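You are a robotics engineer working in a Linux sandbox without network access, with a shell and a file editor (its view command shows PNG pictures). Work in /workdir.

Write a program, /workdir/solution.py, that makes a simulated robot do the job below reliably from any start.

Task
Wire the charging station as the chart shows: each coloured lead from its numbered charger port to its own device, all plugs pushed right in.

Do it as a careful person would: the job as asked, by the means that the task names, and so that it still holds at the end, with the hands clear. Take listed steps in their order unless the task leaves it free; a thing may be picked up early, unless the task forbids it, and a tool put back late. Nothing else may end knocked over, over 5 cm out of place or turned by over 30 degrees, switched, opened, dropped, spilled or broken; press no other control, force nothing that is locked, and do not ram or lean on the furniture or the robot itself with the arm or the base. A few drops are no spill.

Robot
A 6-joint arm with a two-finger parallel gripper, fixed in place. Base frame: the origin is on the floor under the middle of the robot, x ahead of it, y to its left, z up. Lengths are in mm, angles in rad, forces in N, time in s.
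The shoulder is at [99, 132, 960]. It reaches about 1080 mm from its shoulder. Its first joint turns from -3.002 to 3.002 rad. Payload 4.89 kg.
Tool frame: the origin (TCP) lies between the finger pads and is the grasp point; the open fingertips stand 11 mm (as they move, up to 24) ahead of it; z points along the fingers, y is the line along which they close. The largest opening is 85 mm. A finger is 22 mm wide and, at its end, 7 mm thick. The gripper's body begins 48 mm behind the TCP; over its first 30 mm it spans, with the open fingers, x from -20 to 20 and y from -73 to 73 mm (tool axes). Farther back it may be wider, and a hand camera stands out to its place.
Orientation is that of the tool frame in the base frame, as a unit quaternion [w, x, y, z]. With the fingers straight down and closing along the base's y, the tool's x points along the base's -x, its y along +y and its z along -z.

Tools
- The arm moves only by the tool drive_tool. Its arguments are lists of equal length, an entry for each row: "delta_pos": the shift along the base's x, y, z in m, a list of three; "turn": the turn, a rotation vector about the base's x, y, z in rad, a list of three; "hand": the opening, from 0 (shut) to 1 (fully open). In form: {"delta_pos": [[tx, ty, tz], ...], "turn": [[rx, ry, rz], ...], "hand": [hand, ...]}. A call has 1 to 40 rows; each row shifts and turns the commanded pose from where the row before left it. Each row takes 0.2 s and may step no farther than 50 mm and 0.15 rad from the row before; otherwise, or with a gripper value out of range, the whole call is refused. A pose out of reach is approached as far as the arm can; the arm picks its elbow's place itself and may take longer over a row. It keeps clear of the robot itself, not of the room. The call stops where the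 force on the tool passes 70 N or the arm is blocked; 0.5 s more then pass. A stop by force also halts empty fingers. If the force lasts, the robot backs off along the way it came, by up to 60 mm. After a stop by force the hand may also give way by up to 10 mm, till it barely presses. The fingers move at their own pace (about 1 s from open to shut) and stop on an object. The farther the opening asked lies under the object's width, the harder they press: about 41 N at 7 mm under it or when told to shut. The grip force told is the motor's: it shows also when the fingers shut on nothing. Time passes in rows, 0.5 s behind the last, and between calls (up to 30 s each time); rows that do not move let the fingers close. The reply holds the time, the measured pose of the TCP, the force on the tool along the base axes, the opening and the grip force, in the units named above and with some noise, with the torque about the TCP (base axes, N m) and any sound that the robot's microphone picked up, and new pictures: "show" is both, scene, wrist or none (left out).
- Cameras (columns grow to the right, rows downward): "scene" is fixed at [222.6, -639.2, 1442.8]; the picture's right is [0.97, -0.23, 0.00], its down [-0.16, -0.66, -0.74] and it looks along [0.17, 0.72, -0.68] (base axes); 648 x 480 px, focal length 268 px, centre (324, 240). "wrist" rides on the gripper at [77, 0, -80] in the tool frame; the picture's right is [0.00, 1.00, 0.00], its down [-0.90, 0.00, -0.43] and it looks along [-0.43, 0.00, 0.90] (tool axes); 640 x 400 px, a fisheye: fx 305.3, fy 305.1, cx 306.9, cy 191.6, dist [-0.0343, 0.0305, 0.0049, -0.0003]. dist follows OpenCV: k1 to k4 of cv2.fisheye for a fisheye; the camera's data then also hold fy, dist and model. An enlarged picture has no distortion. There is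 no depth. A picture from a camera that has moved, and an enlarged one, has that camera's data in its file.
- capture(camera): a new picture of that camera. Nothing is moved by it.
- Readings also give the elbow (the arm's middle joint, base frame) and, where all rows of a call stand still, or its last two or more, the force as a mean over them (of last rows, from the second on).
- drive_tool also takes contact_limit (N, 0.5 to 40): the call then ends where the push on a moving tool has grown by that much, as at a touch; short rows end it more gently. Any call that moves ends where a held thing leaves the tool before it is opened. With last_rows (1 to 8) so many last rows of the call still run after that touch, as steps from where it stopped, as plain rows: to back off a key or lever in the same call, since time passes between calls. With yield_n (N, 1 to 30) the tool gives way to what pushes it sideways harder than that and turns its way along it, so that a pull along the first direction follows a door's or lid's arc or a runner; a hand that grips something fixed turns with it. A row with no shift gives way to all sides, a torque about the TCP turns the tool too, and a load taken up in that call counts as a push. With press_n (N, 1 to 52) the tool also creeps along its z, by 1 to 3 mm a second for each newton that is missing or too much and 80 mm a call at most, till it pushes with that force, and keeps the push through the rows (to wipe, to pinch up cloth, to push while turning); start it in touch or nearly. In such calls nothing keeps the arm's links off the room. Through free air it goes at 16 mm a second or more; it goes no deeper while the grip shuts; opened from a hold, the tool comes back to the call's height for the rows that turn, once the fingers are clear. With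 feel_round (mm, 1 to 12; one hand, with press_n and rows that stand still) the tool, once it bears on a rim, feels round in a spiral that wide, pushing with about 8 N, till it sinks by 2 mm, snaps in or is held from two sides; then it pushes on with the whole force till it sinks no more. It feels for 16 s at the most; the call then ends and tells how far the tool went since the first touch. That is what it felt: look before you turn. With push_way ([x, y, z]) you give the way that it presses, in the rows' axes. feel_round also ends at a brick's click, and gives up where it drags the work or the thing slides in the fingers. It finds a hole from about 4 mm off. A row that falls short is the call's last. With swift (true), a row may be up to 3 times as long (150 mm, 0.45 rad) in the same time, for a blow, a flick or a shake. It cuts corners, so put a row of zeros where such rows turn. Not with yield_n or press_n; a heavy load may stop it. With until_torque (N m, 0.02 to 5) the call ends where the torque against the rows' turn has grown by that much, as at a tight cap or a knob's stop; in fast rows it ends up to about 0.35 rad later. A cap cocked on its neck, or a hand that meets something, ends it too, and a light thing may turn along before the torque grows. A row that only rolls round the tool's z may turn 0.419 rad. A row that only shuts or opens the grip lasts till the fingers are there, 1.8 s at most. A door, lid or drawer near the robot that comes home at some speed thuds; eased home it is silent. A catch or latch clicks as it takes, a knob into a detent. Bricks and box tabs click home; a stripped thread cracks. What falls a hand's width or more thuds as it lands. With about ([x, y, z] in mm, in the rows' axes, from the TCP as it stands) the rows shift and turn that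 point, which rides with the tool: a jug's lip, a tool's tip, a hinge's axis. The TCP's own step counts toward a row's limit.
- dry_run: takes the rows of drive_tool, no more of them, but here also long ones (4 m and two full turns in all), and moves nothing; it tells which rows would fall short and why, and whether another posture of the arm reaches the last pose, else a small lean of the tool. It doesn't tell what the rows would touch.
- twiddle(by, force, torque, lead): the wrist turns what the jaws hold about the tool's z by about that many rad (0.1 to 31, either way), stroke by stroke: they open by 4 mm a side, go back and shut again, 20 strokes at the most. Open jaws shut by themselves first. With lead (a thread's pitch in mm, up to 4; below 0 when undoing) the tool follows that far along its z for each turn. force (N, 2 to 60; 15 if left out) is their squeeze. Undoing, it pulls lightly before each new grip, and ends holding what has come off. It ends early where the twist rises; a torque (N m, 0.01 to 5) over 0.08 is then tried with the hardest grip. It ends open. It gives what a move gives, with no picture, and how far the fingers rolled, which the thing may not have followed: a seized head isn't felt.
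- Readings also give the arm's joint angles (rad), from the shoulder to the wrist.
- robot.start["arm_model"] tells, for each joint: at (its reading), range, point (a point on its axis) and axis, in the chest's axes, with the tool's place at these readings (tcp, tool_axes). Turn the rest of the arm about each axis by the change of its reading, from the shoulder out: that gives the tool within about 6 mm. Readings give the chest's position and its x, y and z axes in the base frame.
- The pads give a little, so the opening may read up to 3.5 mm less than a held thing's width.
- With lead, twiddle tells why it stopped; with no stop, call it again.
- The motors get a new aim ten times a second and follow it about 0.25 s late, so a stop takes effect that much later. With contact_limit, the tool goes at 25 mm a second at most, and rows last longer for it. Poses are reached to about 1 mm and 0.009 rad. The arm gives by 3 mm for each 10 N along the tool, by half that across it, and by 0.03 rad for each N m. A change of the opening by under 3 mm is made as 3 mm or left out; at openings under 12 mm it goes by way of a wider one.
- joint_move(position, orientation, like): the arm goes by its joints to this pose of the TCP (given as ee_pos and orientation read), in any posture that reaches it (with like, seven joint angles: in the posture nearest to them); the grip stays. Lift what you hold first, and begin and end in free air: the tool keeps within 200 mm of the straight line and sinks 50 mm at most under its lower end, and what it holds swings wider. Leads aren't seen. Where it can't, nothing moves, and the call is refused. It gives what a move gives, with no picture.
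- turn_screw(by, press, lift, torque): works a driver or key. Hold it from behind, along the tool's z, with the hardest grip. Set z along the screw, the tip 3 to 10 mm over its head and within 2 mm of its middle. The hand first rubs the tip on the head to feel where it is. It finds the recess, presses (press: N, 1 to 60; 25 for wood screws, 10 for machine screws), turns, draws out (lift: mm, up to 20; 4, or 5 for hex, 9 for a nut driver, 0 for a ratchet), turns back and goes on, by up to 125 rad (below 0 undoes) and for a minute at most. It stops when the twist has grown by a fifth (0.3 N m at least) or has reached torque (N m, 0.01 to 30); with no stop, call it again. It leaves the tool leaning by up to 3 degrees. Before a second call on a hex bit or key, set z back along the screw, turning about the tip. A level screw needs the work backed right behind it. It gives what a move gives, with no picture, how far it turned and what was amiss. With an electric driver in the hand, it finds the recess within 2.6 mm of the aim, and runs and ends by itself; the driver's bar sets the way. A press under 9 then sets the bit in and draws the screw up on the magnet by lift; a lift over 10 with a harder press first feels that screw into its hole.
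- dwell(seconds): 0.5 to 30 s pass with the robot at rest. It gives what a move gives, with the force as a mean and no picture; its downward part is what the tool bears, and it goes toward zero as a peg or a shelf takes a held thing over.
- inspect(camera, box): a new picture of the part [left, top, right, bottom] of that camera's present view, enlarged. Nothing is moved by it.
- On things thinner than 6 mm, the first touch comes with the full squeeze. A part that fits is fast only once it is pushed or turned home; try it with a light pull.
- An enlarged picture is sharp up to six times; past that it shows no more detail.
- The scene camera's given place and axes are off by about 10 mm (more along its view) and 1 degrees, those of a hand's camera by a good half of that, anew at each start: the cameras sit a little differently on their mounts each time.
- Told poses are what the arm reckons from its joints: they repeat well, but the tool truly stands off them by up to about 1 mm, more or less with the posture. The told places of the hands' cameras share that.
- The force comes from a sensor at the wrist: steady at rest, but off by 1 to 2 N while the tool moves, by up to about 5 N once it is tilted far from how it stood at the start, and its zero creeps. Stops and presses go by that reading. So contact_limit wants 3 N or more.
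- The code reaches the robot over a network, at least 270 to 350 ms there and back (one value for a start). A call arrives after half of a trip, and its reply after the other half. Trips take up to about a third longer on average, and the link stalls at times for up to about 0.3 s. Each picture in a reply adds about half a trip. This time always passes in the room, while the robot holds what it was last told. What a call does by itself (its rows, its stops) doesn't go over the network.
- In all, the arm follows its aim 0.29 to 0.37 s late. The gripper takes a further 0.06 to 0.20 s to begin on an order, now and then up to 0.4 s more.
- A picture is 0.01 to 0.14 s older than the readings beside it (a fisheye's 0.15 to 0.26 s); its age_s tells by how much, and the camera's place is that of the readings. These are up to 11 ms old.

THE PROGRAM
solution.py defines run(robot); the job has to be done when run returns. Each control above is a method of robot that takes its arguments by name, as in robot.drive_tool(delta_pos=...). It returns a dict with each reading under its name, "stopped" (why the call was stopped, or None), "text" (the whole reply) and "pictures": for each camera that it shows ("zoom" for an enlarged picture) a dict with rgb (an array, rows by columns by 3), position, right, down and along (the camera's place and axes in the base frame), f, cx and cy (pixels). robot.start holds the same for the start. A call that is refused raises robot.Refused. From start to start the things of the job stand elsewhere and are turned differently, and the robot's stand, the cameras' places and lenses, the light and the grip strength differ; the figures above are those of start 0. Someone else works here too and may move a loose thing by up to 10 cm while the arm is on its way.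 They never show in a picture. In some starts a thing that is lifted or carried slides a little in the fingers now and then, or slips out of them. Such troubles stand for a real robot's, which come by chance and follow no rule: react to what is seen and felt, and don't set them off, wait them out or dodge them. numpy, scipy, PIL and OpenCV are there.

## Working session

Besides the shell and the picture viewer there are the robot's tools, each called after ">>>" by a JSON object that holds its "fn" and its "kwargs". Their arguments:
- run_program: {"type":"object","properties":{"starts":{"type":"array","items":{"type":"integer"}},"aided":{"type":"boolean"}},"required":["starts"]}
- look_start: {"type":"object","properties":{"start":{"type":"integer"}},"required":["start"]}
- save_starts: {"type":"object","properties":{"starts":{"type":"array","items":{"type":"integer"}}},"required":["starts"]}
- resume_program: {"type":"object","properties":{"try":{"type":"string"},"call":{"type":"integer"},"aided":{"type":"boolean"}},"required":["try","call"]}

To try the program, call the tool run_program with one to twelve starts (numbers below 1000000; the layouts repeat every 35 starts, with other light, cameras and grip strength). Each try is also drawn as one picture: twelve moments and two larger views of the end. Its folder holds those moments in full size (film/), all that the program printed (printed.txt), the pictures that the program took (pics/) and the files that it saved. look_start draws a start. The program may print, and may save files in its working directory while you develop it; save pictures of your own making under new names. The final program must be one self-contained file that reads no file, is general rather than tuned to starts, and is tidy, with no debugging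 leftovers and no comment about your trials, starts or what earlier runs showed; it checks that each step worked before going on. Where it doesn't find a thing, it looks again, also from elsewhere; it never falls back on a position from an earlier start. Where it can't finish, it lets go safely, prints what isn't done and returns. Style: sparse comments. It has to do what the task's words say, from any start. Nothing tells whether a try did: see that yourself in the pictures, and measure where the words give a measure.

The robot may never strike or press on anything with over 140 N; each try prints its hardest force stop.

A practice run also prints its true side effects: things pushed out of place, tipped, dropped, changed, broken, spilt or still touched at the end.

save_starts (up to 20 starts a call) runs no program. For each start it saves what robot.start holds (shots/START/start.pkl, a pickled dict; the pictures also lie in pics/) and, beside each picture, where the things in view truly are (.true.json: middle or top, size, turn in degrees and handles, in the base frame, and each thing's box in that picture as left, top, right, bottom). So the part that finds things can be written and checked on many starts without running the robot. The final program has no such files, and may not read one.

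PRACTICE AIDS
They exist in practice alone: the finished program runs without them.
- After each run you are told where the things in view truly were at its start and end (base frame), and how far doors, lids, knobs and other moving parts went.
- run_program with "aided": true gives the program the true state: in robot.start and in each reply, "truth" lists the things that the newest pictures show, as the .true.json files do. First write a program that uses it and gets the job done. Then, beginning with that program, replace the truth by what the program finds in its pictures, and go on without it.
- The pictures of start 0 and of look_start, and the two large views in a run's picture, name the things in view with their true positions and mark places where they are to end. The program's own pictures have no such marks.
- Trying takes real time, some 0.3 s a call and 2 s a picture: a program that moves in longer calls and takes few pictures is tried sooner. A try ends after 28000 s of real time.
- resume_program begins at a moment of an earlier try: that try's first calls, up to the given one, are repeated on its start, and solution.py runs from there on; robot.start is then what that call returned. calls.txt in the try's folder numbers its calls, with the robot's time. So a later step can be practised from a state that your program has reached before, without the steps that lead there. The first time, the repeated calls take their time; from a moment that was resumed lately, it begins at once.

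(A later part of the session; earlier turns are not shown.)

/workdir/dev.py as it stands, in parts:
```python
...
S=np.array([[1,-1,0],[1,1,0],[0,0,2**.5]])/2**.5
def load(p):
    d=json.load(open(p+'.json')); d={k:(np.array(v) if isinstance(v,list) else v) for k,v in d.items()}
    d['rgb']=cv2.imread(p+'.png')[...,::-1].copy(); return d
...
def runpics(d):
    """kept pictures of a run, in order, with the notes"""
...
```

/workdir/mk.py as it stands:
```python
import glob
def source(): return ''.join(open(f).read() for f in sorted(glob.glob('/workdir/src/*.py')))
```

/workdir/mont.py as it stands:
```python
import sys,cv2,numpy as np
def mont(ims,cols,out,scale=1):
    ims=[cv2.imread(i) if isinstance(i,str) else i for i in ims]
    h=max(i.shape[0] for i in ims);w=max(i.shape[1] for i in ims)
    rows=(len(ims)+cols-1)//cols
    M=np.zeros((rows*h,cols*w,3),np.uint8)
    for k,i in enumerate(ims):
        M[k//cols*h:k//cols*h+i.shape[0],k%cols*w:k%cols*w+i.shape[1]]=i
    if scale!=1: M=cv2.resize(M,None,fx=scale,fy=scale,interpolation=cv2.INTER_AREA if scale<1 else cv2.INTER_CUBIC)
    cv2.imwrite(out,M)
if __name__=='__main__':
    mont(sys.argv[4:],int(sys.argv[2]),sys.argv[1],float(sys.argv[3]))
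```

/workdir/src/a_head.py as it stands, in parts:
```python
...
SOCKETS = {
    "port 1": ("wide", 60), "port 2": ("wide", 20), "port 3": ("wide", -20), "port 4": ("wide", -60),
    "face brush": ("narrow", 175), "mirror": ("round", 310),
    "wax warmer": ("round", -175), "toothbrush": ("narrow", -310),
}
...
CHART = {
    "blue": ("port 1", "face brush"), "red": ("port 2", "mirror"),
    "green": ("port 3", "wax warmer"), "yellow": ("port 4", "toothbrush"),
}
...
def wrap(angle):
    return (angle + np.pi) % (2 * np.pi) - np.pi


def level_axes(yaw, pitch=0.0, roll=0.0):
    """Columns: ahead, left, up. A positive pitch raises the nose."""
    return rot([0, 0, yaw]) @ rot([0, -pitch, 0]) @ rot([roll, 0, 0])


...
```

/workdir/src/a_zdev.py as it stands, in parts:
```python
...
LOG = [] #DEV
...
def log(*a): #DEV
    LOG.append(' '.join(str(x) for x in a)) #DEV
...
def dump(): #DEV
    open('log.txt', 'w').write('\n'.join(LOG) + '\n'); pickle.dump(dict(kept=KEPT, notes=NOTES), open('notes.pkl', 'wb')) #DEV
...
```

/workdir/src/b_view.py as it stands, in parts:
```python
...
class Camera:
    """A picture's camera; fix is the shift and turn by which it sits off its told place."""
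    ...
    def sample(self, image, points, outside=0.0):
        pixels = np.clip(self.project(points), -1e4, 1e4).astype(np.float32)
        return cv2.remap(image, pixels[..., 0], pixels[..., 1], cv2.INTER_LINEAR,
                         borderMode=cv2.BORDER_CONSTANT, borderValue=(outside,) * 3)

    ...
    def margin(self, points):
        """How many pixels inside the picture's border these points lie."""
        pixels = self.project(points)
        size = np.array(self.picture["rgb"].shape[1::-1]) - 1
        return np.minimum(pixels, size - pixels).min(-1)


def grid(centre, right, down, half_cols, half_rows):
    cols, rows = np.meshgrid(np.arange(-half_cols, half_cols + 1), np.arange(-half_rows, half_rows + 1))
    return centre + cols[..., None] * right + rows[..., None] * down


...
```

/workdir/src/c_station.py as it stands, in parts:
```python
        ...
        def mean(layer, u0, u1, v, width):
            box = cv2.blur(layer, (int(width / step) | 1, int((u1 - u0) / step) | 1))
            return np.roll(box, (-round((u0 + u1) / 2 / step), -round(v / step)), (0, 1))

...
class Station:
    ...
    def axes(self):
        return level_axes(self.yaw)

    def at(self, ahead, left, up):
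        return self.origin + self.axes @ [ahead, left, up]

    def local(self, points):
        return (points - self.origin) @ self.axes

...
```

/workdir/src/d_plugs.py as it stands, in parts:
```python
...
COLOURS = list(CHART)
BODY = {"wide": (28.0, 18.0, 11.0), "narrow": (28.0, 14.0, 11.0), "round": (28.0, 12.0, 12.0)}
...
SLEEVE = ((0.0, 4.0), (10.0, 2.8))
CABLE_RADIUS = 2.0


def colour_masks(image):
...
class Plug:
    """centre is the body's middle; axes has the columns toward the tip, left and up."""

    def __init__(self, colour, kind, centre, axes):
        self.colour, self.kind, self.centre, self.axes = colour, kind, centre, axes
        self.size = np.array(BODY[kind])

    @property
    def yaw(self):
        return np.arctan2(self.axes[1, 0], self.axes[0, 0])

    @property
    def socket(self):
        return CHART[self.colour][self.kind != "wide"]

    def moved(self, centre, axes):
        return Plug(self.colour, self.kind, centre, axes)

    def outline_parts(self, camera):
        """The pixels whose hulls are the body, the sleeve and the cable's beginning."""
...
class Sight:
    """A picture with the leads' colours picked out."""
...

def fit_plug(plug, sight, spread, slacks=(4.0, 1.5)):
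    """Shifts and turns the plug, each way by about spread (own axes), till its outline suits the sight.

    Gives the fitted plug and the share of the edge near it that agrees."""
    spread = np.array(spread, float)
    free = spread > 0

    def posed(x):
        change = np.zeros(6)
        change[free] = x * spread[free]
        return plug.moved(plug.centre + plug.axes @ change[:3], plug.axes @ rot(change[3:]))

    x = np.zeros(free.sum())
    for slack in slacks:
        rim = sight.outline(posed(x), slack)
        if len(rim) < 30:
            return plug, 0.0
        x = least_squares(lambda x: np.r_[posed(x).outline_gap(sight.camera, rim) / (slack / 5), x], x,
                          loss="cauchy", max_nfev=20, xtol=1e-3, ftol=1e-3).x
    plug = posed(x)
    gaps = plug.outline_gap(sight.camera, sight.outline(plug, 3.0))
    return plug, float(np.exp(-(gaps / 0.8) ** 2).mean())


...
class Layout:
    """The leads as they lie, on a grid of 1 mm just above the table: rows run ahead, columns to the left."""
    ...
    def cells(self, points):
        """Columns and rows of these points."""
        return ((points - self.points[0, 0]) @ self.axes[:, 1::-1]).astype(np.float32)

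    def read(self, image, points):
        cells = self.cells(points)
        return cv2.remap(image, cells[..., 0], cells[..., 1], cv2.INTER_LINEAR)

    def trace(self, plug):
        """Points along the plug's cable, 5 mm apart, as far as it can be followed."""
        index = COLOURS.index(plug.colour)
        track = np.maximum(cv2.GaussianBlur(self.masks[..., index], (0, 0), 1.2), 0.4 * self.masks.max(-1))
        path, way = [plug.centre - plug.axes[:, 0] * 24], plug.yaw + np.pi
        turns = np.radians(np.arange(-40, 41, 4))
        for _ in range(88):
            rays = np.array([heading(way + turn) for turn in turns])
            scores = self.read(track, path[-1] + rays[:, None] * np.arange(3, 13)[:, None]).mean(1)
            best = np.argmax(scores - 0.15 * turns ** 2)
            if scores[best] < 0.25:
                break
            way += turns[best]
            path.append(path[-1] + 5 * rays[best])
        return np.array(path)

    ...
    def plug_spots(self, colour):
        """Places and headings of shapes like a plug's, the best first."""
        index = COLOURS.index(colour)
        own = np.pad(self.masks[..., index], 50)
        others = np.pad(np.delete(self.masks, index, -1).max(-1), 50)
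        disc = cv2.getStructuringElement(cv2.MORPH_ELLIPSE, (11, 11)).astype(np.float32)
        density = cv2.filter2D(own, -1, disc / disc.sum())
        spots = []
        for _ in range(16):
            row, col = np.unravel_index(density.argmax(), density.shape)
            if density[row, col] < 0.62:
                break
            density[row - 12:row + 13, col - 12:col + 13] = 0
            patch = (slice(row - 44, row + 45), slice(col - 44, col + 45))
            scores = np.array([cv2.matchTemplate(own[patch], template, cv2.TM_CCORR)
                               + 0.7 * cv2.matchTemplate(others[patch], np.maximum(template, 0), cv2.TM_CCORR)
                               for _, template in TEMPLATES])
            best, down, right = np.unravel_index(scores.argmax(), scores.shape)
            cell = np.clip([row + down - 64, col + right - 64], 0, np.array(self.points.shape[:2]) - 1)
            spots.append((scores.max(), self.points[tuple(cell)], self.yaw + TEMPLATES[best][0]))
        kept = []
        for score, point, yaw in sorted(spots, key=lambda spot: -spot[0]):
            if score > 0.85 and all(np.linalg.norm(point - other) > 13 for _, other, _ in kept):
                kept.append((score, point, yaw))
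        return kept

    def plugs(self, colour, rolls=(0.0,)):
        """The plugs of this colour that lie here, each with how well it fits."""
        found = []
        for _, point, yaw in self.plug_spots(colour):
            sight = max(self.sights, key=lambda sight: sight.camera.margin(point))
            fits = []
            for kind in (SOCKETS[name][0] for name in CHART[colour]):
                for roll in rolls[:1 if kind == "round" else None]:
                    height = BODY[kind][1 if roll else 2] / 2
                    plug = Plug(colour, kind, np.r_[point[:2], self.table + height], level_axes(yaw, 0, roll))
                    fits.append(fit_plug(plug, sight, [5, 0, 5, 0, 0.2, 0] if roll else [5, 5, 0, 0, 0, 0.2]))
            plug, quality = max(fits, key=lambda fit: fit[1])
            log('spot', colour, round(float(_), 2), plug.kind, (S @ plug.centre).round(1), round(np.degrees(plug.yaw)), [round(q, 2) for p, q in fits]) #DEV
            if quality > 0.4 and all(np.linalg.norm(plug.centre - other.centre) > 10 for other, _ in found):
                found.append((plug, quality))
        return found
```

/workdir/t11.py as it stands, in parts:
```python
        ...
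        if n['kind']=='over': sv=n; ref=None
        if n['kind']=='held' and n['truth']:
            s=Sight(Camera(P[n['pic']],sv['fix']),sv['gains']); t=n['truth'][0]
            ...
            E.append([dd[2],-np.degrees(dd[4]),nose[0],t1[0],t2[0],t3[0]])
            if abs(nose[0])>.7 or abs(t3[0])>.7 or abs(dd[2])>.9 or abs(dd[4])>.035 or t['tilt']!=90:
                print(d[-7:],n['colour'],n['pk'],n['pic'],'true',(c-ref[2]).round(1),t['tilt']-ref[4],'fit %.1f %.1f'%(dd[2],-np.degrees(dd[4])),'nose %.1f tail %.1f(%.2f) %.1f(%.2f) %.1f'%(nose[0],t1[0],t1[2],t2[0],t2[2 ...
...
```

```bash
cd /workdir && sed -i "s/if n\['kind'\]=='held' and n\['truth'\]:/if n['kind']=='held' and n['truth'] and P.files[n['pic']]:/; s/if abs(nose\[0\])>.7 or abs(t3\[0\])>.7 or /if abs(t3[0])>.7 or /" t11.py && python3 t11.py 011 | cut -c1-150; ls runs/011_start1/pics | wc -l; ls runs/011_start1/pics | tail -2; du -sh runs; df -h . | tail -1
```

```text
_start1 green round 16 true [-0.1  0.1 -1.2] 3 fit -1.2 3.5 nose -0.8 tail -2.6(0.49) -2.4(0.98) -2.6 pitch 2.8
_start1 yellow wide 39 true [-0.1 -0.6 -3.1] 14 fit -2.6 13.4 nose -1.0 tail -6.8(0.56) -6.4(0.89) -6.4 pitch 8.3
_start1 yellow wide 40 true [-0.1  0.5 -3.4] -3 fit -1.9 15.2 nose 0.0 tail -6.2(0.40) -5.8(0.92) -5.8 pitch 8.9
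_start2 blue narrow 23 true [-0.8 -0.1 -0.9] 0 fit 0.7 -1.1 nose 0.6 tail 1.0(0.58) 0.8(0.97) 0.8 pitch -0.3
_start2 yellow narrow 29 true [-0.   0.3  0.1] 0 fit 0.6 -0.7 nose 0.6 tail 0.8(0.78) 1.0(0.94) 0.8 pitch -0.3
_start2 yellow narrow 32 true [-0.1 -0.1  0.1] 1 fit 0.3 0.6 nose 0.4 tail 0.0(0.79) 0.2(0.96) 0.2 pitch 0.3
_start2 yellow narrow 37 true [-0.  -0.5 -0.4] 0 fit -0.9 0.8 nose 2.0 tail -1.0(0.78) -1.0(0.99) -1.0 pitch 4.6
_start2 green round 43 true [ 0.1 -0.2  1. ] 0 fit 0.9 -2.3 nose 0.6 tail 0.8(0.42) 0.6(0.95) 0.6 pitch 0.0
_start2 blue wide 55 true [-0.1  0.4  0.2] 1 fit -0.7 1.8 nose -0.4 tail -0.8(0.61) -0.8(0.96) -0.8 pitch 0.6
_start3 blue narrow 16 true [-0.4  0.5 -1.7] 3 fit -1.0 3.3 nose -0.6 tail -1.8(0.53) -2.0(0.98) -2.0 pitch 2.2
_start3 yellow narrow 46 true [-0.  -0.4  0.2] 0 fit -0.0 -0.0 nose 4.4 tail -0.2(0.87) 0.0(0.97) 0.0 pitch 6.8
_start3 green wide 52 true [-0.2  0.   0.2] 0 fit 1.6 -1.5 nose 1.4 tail 13.6(0.28) 2.2(0.93) 2.2 pitch -1.2
_start3 red wide 64 true [-0.2  0.3 -0.5] 0 fit 0.6 -1.9 nose 0.2 tail 12.0(0.38) 12.4(0.32) 12.2 pitch -18.4
_start4 red wide 22 true [ 0.1 -0.7 -0.5] 0 fit 0.6 0.1 nose 0.6 tail 0.8(0.64) 0.8(0.96) 0.8 pitch -0.3
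_start4 red round 34 true [0.4 0.  0.8] -1 fit -0.2 -0.3 nose -0.2 tail -0.4(0.79) -0.2(0.97) -0.4 pitch 0.3
_start4 green wide 46 true [-0.3  0.1  0.1] 0 fit -0.4 1.1 nose 5.0 tail -0.4(0.54) -0.4(0.96) -0.4 pitch 8.3
_start4 yellow narrow 58 true [ 0.3 -0.1 -0.3] 0 fit -0.4 0.3 nose -0.4 tail -1.0(0.59) -0.6(0.97) -0.8 pitch 0.6
_start5 yellow narrow 18 true [-0.6 -0.3 -0.3] 1 fit -0.6 1.5 nose -0.4 tail -1.0(0.69) -1.0(0.93) -1.0 pitch 0.9
_start5 red round 36 true [-0.1  0.6  0.6] 0 fit 0.1 -5.4 nose -0.4 tail -0.4(0.53) -0.6(0.93) -0.4 pitch 0.0
_start5 red wide 48 true [-0.2  0.1 -0.4] 3 fit 0.6 2.8 nose 5.0 tail -0.8(0.41) -0.2(0.93) -0.4 pitch 8.3
_start5 green round 57 true [0.1 0.2 0.7] 0 fit 0.6 0.6 nose 0.6 tail 1.2(0.52) 1.0(0.97) 1.0 pitch -0.6
_start5 green wide 83 true [-0.3  0.5 -0.1] 0 fit -1.8 2.1 nose -1.6 tail -1.4(0.31) -2.4(0.99) -2.2 pitch 0.9
_start6 green wide 46 true [ 0.4 -0.4 -0.2] 0 fit 0.5 -0.7 nose 0.4 tail 1.4(0.50) 1.2(0.95) 1.2 pitch -1.2
[0.29 0.6  0.4  0.4  0.4  0.4 ] 57
740
998_zoom.json
998_zoom.png
707M	runs
/dev/vda        252G  2.2G   79G   3% /
```

```bash
cd /workdir && cat > ov.py <<'E'
import mk,sys; exec(mk.source())
from dev import runpics
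from mont import mont
P,N=runpics(sys.argv[1]); ims=[]; O=[n for n in N if n['kind']=='over']
ks=[int(k) for k in sys.argv[3:]] or range(len(O))
for k in ks:
    n=O[k]
    if not P.files[n['pic']]: continue
    st=Station(n['origin'],n['yaw']); pts=grid(st.at(-190,0,6),-st.axes[:,1],-st.axes[:,0],430,225)
    cams=[Camera(P[n['pic']-i],n['fix']) for i in (0,1)]
    a,b=[c.sample(c.picture['rgb'],pts) for c in cams]
    im=np.where((cams[0].margin(pts)>cams[1].margin(pts))[...,None],a,b)[...,::-1].copy()
    cv2.putText(im,f"{k} pic{n['pic']}",(5,440),0,1,(255,255,255),2); ims.append(im)
c=int(sys.argv[2]); mont(ims,c,'v/a.png',min(1,1650/861/c))
print(len(O))
E
python3 ov.py runs/011_start1 3 1 2 3 6 7 8 9 10 11 12 15 24; grep -nE "^(LOOSE|GRASP)" runs/011_start1/log.txt | awk '/LOOSE/{n++; printf "\n%d: ",n} /GRASP/{printf "%s",$0}' | head -26 | cut -c1-90
```

```text
46

1: 77:GRASP wax warmer 0.0 direct True cable False [-3.  -0.  18.9] 22.0 None
2: 130:GRASP mirror 7.7 direct False cable False [-7.9 -3.6 22.7] 22.0 None
3: 163:GRASP port 3 0.0 direct True cable False [-3.   0.  19.4] 28.0 None
4: 204:GRASP face brush 0.0 direct True cable False [-3.   0.  19.4] 24.0 None
5: 245:GRASP port 4 0.0 direct True cable False [-3.  -0.  19.4] 28.0 None
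6: 294:GRASP port 2 0.0 direct True cable False [-3.   0.  19.4] 28.0 None
7: 337:GRASP port 1 6.9 direct False cable False [12.  -0.  19.4] 24.0 None
8: 370:GRASP port 4 0.0 direct True cable False [-3.  -0.  19.4] 28.0 None
9: 412:GRASP port 1 7.3 direct False cable False [16.  -0.  19.4] 24.0 [ 23.50854865 -18.6
10: 449:GRASP toothbrush 0.0 direct True cable False [-3.   0.  19.4] 24.0 None
11: 491:GRASP port 1 13.7 direct False cable True [-149.6   53.4   18.2] 16 [37.90840732 5
12: 
13: 
14: 599:GRASP mirror 8.0 direct False cable False [-3.  -0.  22.4] 22.0 None
15: 
16: 671:GRASP port 1 0.0 direct True cable False [-3.  -0.  19.4] 28.0 None
17: 
18: 
19: 
20: 
21: 876:GRASP mirror 19.1 direct False cable True [-34.   -0.   17.7] 16 [ -0.47695578 -69
22: 909:GRASP mirror 8.0 direct False cable False [-3.   0.  22.4] 22.0 None
23: 942:GRASP mirror 6.0 direct False cable False [-3.   0.  18.9] 22.0 None
24: 
25: 1012:GRASP mirror 6.0 direct False cable False [-3.  -0.  18.9] 22.0 None
```

View /workdir/v/a.png

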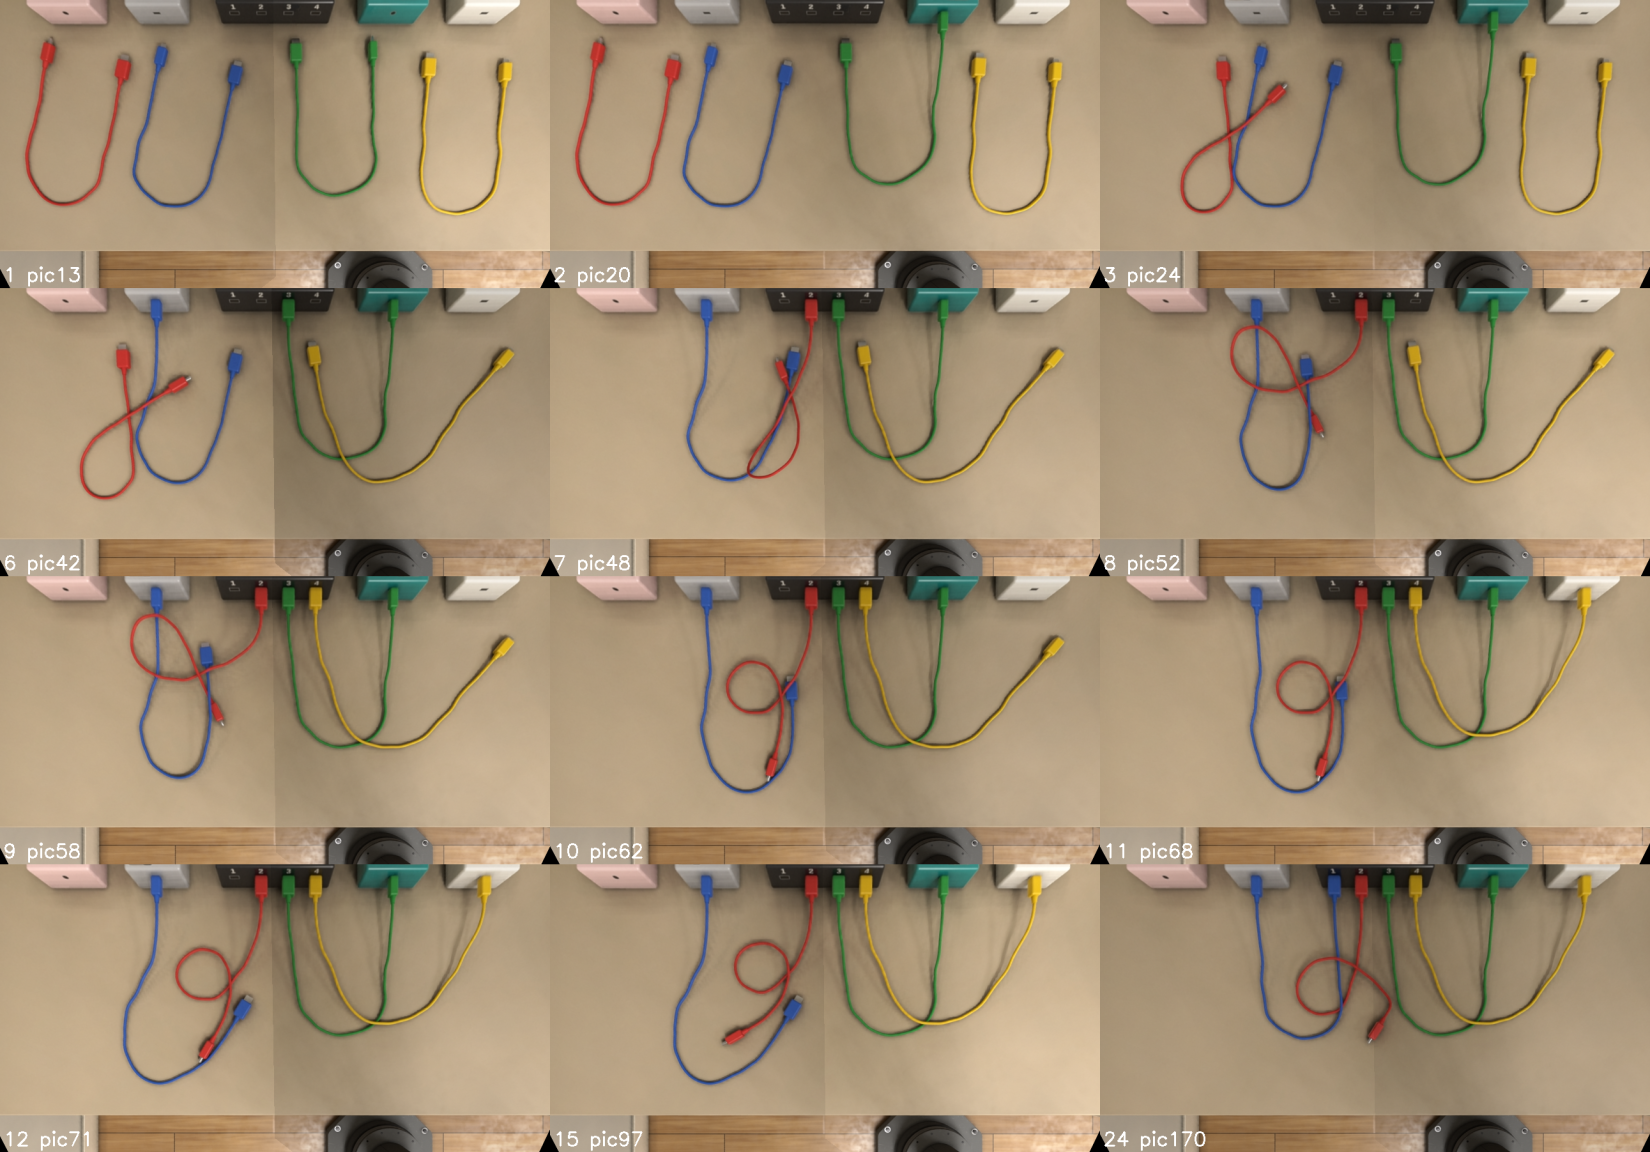

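```bash
cd /workdir && cat > pv.py <<'E'
import sys,cv2
from dev import runpics
from mont import mont
ims=[];cache={}
for a in sys.argv[3:]:
    d,ks=a.split(':'); d='runs/'+d.replace('/','_start')
    P,N=runpics(d)
    for k in ks.split(','):
        im=P[int(k)]['rgb'][...,::-1].copy(); cv2.putText(im,f'{a.split(":")[0]}:{k}',(5,630),0,1.2,(255,255,255),2); ims.append(im)
mont(ims,int(sys.argv[1]),'v/a.png',float(sys.argv[2]))
E
for s in 1 3 5; do echo start $s; grep -E "^(LOOSE|GRASP|PIC|spot|near|CHECK)" runs/011_start$s/log.txt | awk '/^LOOSE/{f=1;next} f==1&&/^PIC/{printf "\n%s ",$0; f=2;next} f==2&&/^(spot|near|GRASP)/{printf "%s ",substr($0,1,80); if($1=="GRASP")f=0; next} f==2{f=0}' | grep -v "direct True" | head -12 | cut -c1-250; done; python3 -c "
import pickle; s=pickle.load(open('shots/0/start.pkl','rb')); print(s['arm_model']['range'],s['arm_model']['at'])"
```

```text
start 1

PIC 21 spot red 1.5 round [643.2 805.8 746.8] -58 [0.68, 0.72, 0.99] near red round covered False touched False upright True GRASP mirror 7.7 direct False cable False [-7.9 -3.6 22.7] 22.0 None 
PIC 49 spot blue 1.5 wide [611.5 499.8 746.3] -55 [0.96, 0.56, 0.72, 0.58] near blue wide covered False touched True upright True GRASP port 1 6.9 direct False cable False [12.  -0.  19.4] 24.0 None 
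PIC 59 spot blue 1.47 wide [600.9 556.9 746.3] -38 [0.9, 0.41, 0.6, 0.48] near blue wide covered True touched True upright True GRASP port 1 7.3 direct False cable False [16.  -0.  19.4] 24.0 [ 23.50854865 -1 
PIC 69 spot blue 1.46 wide [546.8 502.4 746.3] -42 [0.98, 0.52, 0.63, 0.64] near blue wide covered True touched True upright True GRASP port 1 13.7 direct False cable True [-149.6   53.4   18.2] 16 [37.90840732 
PIC 72 
PIC 83 spot red 0.97 wide [532.8 520.5 746.3] 104 [0.36, 0.35, 0.36] 
PIC 94 spot red 1.5 round [435.9 556.4 746.8] 104 [0.58, 0.66, 0.87] near red round covered False touched True upright True GRASP mirror 8.0 direct False cable False [-3.  -0.  22.4] 22.0 None 
PIC 98 
PIC 115 spot red 1.01 wide [535.3 523.6 746.3] 104 [0.46, 0.4, 0.41] spot red 0.96 wide [566.4 505.8 749.8] -64 [0.3, 0.35, 0.34] 
PIC 126 spot red 1.0 round [565.4 505.5 746.8] -65 [0.3, 0.36, 0.36] 
PIC 137 
start 3

PIC 56 spot red 1.3 wide [604.2 353.9 746.1] -67 [0.99, 0.45, 0.56] near red wide covered True touched True upright True GRASP port 2 12.2 direct False cable True [-129.    18.    18.2] 16 [ 5.26894913 
PIC 59 spot red 1.37 wide [541.8 382.7 746.1] -85 [0.99, 0.68, 0.66] near red wide covered True touched True upright True GRASP port 2 10.9 direct False cable True [-68.8   2.8  18.2] 16 [12.89567939 68 
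PIC 68 
start 5

PIC 52 spot green 1.47 wide [612.9 322.1 745.8] -62 [0.95, 0.59, 0.7] near green wide covered True touched True upright True GRASP port 3 11.1 direct False cable True [-77.7  -4.5  18.2] 16 [-39.13400874   
PIC 61 spot green 1.5 wide [549.7 340.3 745.8] -1 [0.97, 0.56, 0.61] near green wide covered True touched True upright True GRASP port 3 5.0 direct False cable False [-3.   0.  19.4] 28.0 [-44.99609697    
PIC 65 spot green 1.5 wide [482.1 308.8 745.8] 16 [0.98, 0.56, 0.6] near green wide covered False touched True upright True GRASP port 3 5.3 direct False cable False [-6.  -0.  19.4] 28.0 None 
PIC 69 spot green 1.5 wide [483.9 306.  745.8] 15 [0.98, 0.57, 0.61] near green wide covered False touched True upright True GRASP port 3 5.0 direct False cable False [-3.  -0.  19.4] 28.0 None 
PIC 73 spot green 1.5 wide [491.1 302.3 745.8] 10 [0.98, 0.55, 0.59] near green wide covered False touched True upright True GRASP port 3 5.0 direct False cable False [-3.   0.  19.4] 28.0 None 
PIC 77 spot green 1.5 wide [494.8 308.3 745.8] 12 [0.88, 0.54, 0.59] near green wide covered False touched True upright True GRASP port 3 5.9 direct False cable False [-12.   -0.   19.4] 28.0 None 
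PIC 87 
[[-2.96706, 2.96706], [-1.65806, 1.95477], [0.0, 0.0], [0.03491, 2.86234], [-1.15192, 4.76475], [-2.96706, 2.96706], [-3.05433, 3.05433]] [-0.29042, -0.02915, 0.0, 1.75406, 1.72491, 1.57062, -0.28955]
```

```bash
cd /workdir && python3 pv.py 5 0.5 011/1:49,59,69,72,83 011/3:56,59,68 011/5:52,61,65,87 011/6:56,57 010/0:39
```

```text
(no output)
```

View /workdir/v/a.png

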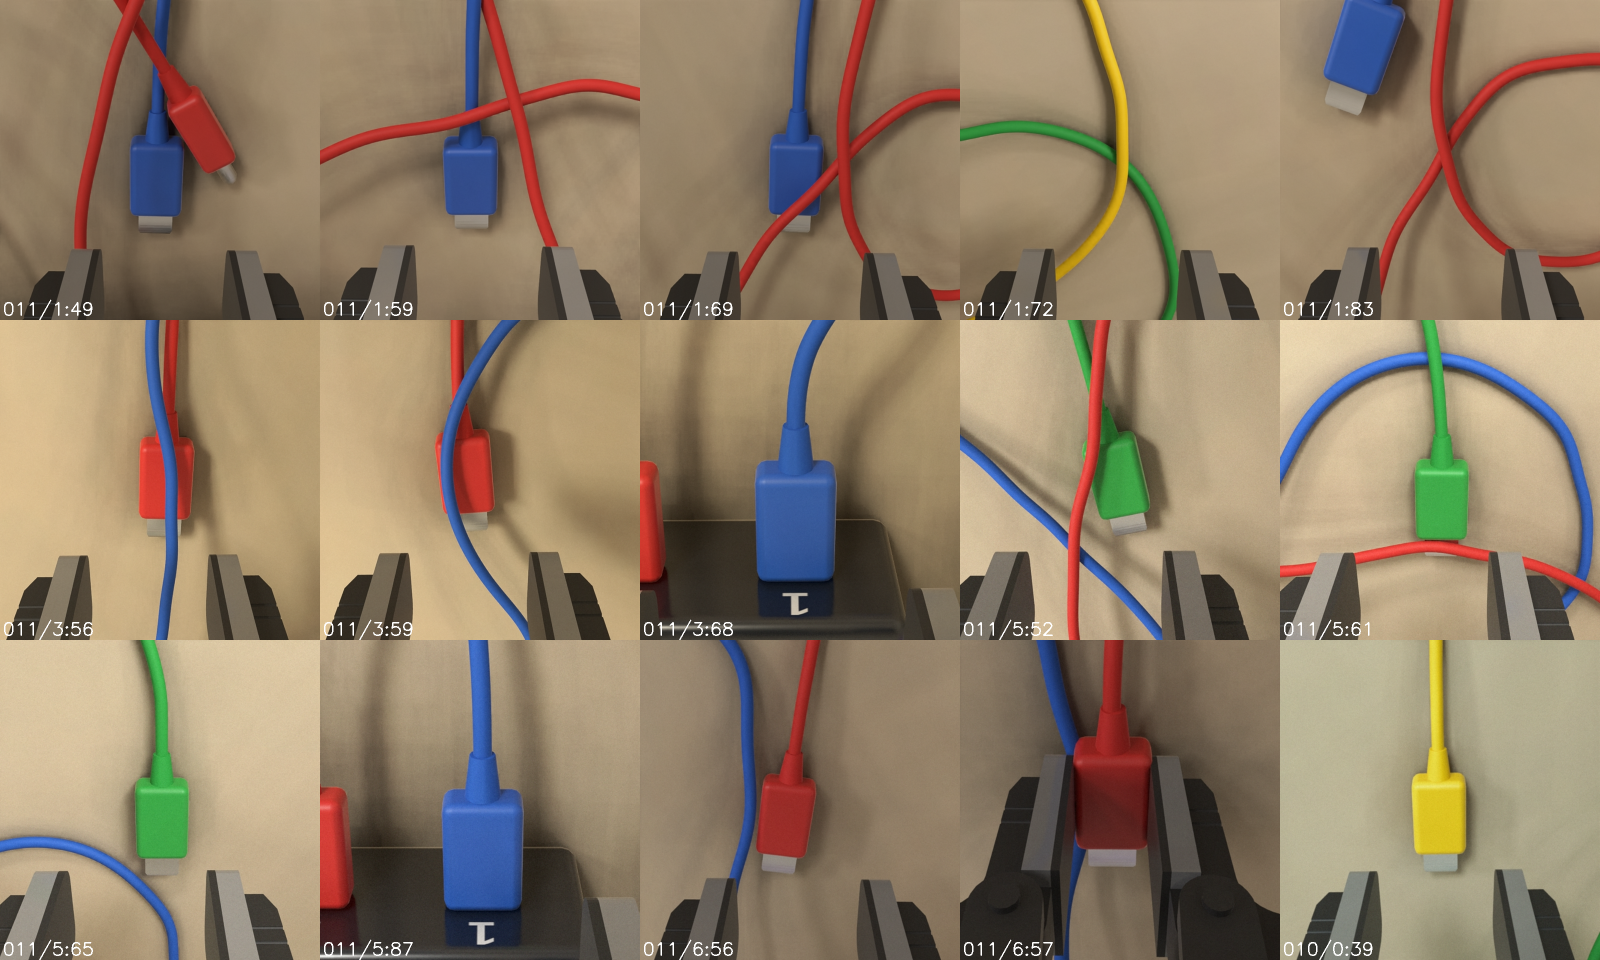

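```bash
cd /workdir && cat > t12.py <<'E'
import mk,sys,glob; exec(mk.source())
from dev import runpics
from mont import mont
P,N=runpics('runs/010_start0'); sv=[n for n in N if n['kind']=='over'][1]
s=Sight(Camera(P[39],sv['fix']),sv['gains']); print(sv['gains'],s.image[340,320],s.image[400,150],s.masks[340,320])
def bend(a,b,length):
    t=np.linspace(0,1,46)[:,None]
    best=None
    for k in np.arange(40,330,8):
        c=(1-t)**3*a[0]+3*t*(1-t)**2*(a[0]+k*a[1])+3*t*t*(1-t)*(b[0]+k*b[1])+t**3*b[0]
        if np.linalg.norm(np.diff(c,axis=0),axis=1).sum()>length: break
    return c
ims=[]
for run,ks in (('011_start2',(1,3,5,7)),('011_start3',(1,3,5,7)),('011_start5',(1,3,5,6))):
    P,N=runpics('runs/'+run); O=[n for n in N if n['kind']=='over']
    for k in ks:
        n=O[k]; st=Station(n['origin'],n['yaw']); st.offsets=n['offsets']
        sights=[Sight(Camera(P[n['pic']-i],n['fix']),n['gains']) for i in (0,1)]
        L=Layout(sights,st.at(-225,0,0),st.yaw,225,450)
        im=np.ascontiguousarray((L.masks@np.array([[255,80,0],[0,0,255],[0,200,0],[0,255,255]])).clip(0,255).astype(np.uint8))
        for c in COLOURS:
            ps=[p for p,q in L.plugs(c) if st.local(p.centre)[0]<-12][:2]
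            if k==1: print([5*len(L.trace(p))-5 for p in ps],end=' ')
            ends={p.socket:(p.centre-24*p.axes[:,0],-p.axes[:,0]) for p in ps}
            e=[ends.get(nm,(st.socket(nm)-38*st.axes[:,0],-st.axes[:,0])) for nm in CHART[c]]
            cv2.polylines(im,[L.cells(bend(*e,440)).astype(np.int32)],False,(255,255,255),1)
        ims.append(im[::-1,::-1])
mont(ims,4,'v/a.png',.46)
E
python3 t12.py
```

```text
[1.11567164 1.02362205 0.975     ] [245.21739  200.32465   32.536938] [205.13525 181.89386 143.65054] [0. 0. 0. 1.]
[440, 440] [440, 440] [440, 440] [440, 440] [440, 410] [440, 440] [440, 440] [440, 440] [440, 440] [440, 440] [440, 440] [440, 440] 
```

View /workdir/v/a.png

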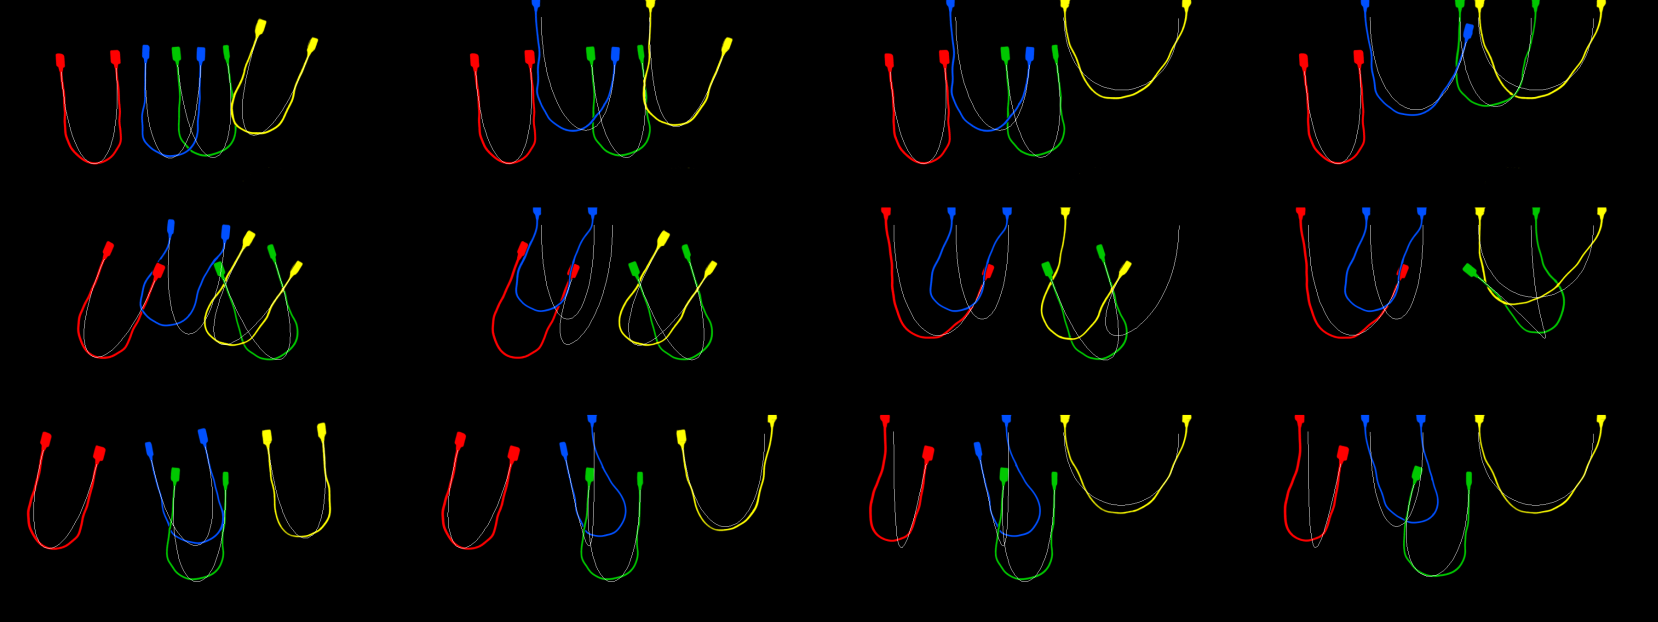

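```bash
cd /workdir && cat > t13.py <<'E'
import mk,sys,glob; exec(mk.source())
from dev import runpics
import pickle
P,N=runpics('runs/010_start0'); sv=[n for n in N if n['kind']=='over'][1]
s=Sight(Camera(P[39],sv['fix']),sv['gains'])
near=Layout([s],np.r_[(S.T@[667.8,179.4,0])[:2],sv['origin'][2]],np.radians(-48),60,60); near.plugs('yellow',(0,np.pi/2)); print(LOG[-1])
im=s.camera.picture['rgb'].copy(); im[np.abs(s.masks[...,3]-.5)<.2]=(255,0,255); cv2.imwrite('v/a.png',im[150:500,200:440,::-1])
print(s.image[340,262:272].round(),s.masks[340,262:272,3].round(1))
E
python3 t13.py; grep -B3 -A1 "^PIC 39" runs/010_start0/log.txt | cut -c1-200
```

```text
spot yellow 1.5 wide [668.6 178.1 745.7] -48 [0.93, 0.26, 0.62, 0.3]
[[162. 140. 100.]
 [166. 142.  94.]
 [183. 156.  91.]
 [216. 184.  91.]
 [242. 207.  85.]
 [254. 217.  74.]
 [257. 220.  66.]
 [258. 220.  63.]
 [257. 220.  62.]
 [258. 220.  62.]] [0.  0.  0.  0.1 0.5 0.8 1.  1.  1.  1. ]
spot yellow 1.47 narrow [660.7  60.1 745.7] -48 [0.66, 0.67]
LOOSE [('red', 'wide'), ('red', 'round'), ('yellow', 'wide'), ('yellow', 'narrow')] ['face brush', 'port 1', 'port 3', 'wax warmer']
move [669.2 178.8 814.7] [ 0.3 -0.1 -0.2] [ 0.004  0.001 -0.   ] [-0.1 -0.1  0.4] 30.1 {}  []
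PIC 39
spot yellow 1.5 wide [671.6 177.9 745.7] -48 [0.47, 0.28, 0.14, 0.28]
```

```bash
cd /workdir && python3 - <<'E'
s=open('src/d_plugs.py').read()
s=s.replace("def fit_plug(plug, sight, spread, slacks=(4.0, 1.5)):","def fit_plug(plug, sight, spread):")
s=s.replace("    for slack in slacks:\n","    for slack in (7.0, 3.0, 1.2):\n")
s=s.replace("for _ in range(88):","for _ in range(CABLE_LENGTH // 5):")
s=s.replace("CABLE_RADIUS = 2.0\n","CABLE_RADIUS = 2.0\nCABLE_LENGTH = 450\n")
s=s.replace('''    def moved(self''','''    @property
    def tail(self):
        return self.centre - self.axes[:, 0] * (self.size[0] / 2 + SLEEVE[1][0])

    def moved(self''')
s=s.replace("path, way = [plug.centre - plug.axes[:, 0] * 24], plug.yaw + np.pi","path, way = [plug.tail], plug.yaw + np.pi")
i=s.index('    def plugs(self')
s=s[:i]+'''    def plugs(self, colour, rolls=(0.0,)):
        """For each plug of this colour, its fits as the kinds it might be: {kind: (plug, quality)}."""
        found = []
        for score, point, yaw in self.plug_spots(colour):
            sight = max(self.sights, key=lambda sight: sight.camera.margin(point))
            fits = {}
            for kind in (SOCKETS[name][0] for name in CHART[colour]):
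                tries = []
                for roll in rolls[:1 if kind == "round" else None]:
                    height = BODY[kind][1 if roll else 2] / 2
                    plug = Plug(colour, kind, np.r_[point[:2], self.table + height], level_axes(yaw, 0, roll))
                    tries.append(fit_plug(plug, sight, [5, 0, 5, 0, 0.2, 0] if roll else [5, 5, 0, 0, 0, 0.2]))
                fits[kind] = max(tries, key=lambda fit: fit[1])
            plug, quality = best_fit(fits)
            log('spot', colour, round(float(score), 2), plug.kind, (S @ plug.centre).round(1), round(np.degrees(plug.yaw)), [round(q, 2) for p, q in fits.values()]) #DEV
            if quality > 0.4 and all(np.linalg.norm(plug.centre - best_fit(other)[0].centre) > 10 for other in found):
                found.append(fits)
        return found


def best_fit(fits):
    return max(fits.values(), key=lambda fit: fit[1])


'''
s=s.replace("if score > 0.85 and all","if score > 1.08 and all")
open('src/d_plugs.py','w').write(s)
E
cat > src/d_qorder.py <<'E'
# ---------------------------------------------------------------- the order of work

LINKS = 22
KB, KS, KF = 150.0, 1.0, 4.0 #DEV


def cable_path(layout, plug, other):
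    """The cable from plug to other in the table's plane, as LINKS links."""
    path = layout.trace(plug)[:, :2]
    gaps = np.linalg.norm(path - other.tail[:2], axis=1)
    gaps[:40] = np.inf
    if gaps.min() < 30:
        path = path[:max(gaps.argmin() - 5, 2)]
    path = np.vstack([path, other.tail[:2]])
    lengths = np.r_[0, np.cumsum(np.linalg.norm(np.diff(path, axis=0), axis=1))]
    marks = np.linspace(0, lengths[-1], LINKS + 1)
    return np.column_stack([np.interp(marks, lengths, column) for column in path.T])


def drape(path, ends, fast):
    """How a springy cable that lay along path will lie between these plugs, of which some are fast."""
    link = CABLE_LENGTH / LINKS
    start = np.unwrap(np.arctan2(*np.diff(path, axis=0).T[::-1]))
    ways = start[0] + wrap(ends[0].yaw + np.pi - start[0]), start[-1] + wrap(ends[1].yaw - start[-1])

    def points(x):
        steps = link * np.column_stack([np.cos(x[2:]), np.sin(x[2:])])
        return x[:2] + np.vstack([[0, 0], np.cumsum(steps, axis=0)])

    def strains(x):
        chain = points(x)
        slid = chain - path
        slid /= np.sqrt(np.linalg.norm(slid, axis=1, keepdims=True) + 15)
        pulls = [(chain[i] - end.tail[:2]) * (3.0 if held else 0.1 * KF) for i, end, held in zip((0, -1), ends, fast)]
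        return np.concatenate([KS * slid.ravel(), *pulls, KB * np.diff(np.r_[ways[0], x[2:], ways[1]]) / 4])

    return points(least_squares(strains, np.r_[path[0], start], x_scale=np.r_[50, 50, [1] * LINKS], max_nfev=25).x)


E
cat > t14.py <<'E'
import mk,sys,glob,pickle,os,time; exec(mk.source())
from dev import runpics
from mont import mont
if not os.path.exists('v/drape.pkl'):
  D=[]
  for run in ('010_start0','011_start2','011_start3','011_start4','011_start5','011_start6'):
    P,N=runpics('runs/'+run); O=[n for n in N if n['kind']=='over'][1:9]; prev=None
    for n in O:
        st=Station(n['origin'],n['yaw']); st.offsets=n['offsets']
        sights=[Sight(Camera(P[n['pic']-i],n['fix']),n['gains']) for i in (0,1)]
        L=Layout(sights,st.at(-225,0,0),st.yaw,225,450); cur={}
        for c in COLOURS:
            ps=[f for f in L.plugs(c) if st.local(best_fit(f)[0].centre)[0]<-12][:2]
            ks=[SOCKETS[nm][0] for nm in CHART[c]]
            if len(ps)==2:
                if ps[0][ks[0]][1]+ps[1][ks[1]][1]<ps[1][ks[0]][1]+ps[0][ks[1]][1]: ps=ps[::-1]
                e=[ps[0][ks[0]][0],ps[1][ks[1]][0]]
            elif len(ps)==1: p=best_fit(ps[0])[0]; e=[p,None] if p.kind=='wide' else [None,p]
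            else: e=[None,None]
            home=[Plug(c,k,st.socket(nm)-14*st.axes[:,0],st.axes) for k,nm in zip(ks,CHART[c])]
            ends=[a or b for a,b in zip(e,home)]; fast=[a is None for a in e]
            path=None if all(fast) else cable_path(L,*ends) if not fast[0] else cable_path(L,*ends[::-1])[::-1]
            cur[c]=ends,fast,path
            if prev and sum(fast)==sum(prev[c][1])+1 and all(a or not b for a,b in zip(fast,prev[c][1])):
                m=(L.masks[...,COLOURS.index(c)]<.5).astype(np.uint8)
                D.append((prev[c][2],[(x.centre,x.axes) for x in [h if f else p for h,f,p in zip(home,fast,prev[c][0])]],fast,cv2.distanceTransform(m,cv2.DIST_L2,5),L.points[0,0],L.axes))
        prev=cur
  pickle.dump(D,open('v/drape.pkl','wb'))
D=pickle.load(open('v/drape.pkl','rb')); print(len(D),np.median([np.linalg.norm(np.diff(d[0],axis=0),axis=1).sum() for d in D]))
def ev(show=False):
    E=[];ims=[]
    for path,ends,fast,dt,o,ax in D:
        c=drape(path,[Plug('red','wide',*e) for e in ends],fast); cell=lambda c:((np.c_[c,0*c[:,0]]-o)@ax[:,1::-1]).astype(int)
        k=cell(c); E.append(dt[k[:,1].clip(0,450),k[:,0].clip(0,900)].max())
        im=np.dstack([(dt<1)*np.uint8(200)]*3); cv2.polylines(im,[k.astype(np.int32)],False,(0,0,255),2); cv2.polylines(im,[cell(path).astype(np.int32)],False,(255,100,0),2)
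        m=int(k[:,0].mean().clip(220,680)); ims.append(im[80:,m-220:m+220][::-1,::-1])
    if show: mont(ims[:40],10,'v/a.png',.37)
    return np.percentile(E,[50,80,95]).round(1)
for KB in (40,80,150,300):
    for KF in (2,6): t=time.time(); print(KB,KF,ev(),round((time.time()-t)/len(D),3))
KB,KF=100,4; ev(True)
E
python3 t14.py
```

```text
39 467.7708600756634
40 2 [27.8 43.5 64.4] 0.028
40 6 [27.8 43.5 64.4] 0.026
80 2 [19.6 33.7 56.8] 0.026
80 6 [19.6 34.1 56.8] 0.026
150 2 [23.  30.7 48.9] 0.018
150 6 [15.  24.  46.3] 0.014
300 2 [40.1 74.1 97.3] 0.013
300 6 [21.8 30.  44.8] 0.01
```

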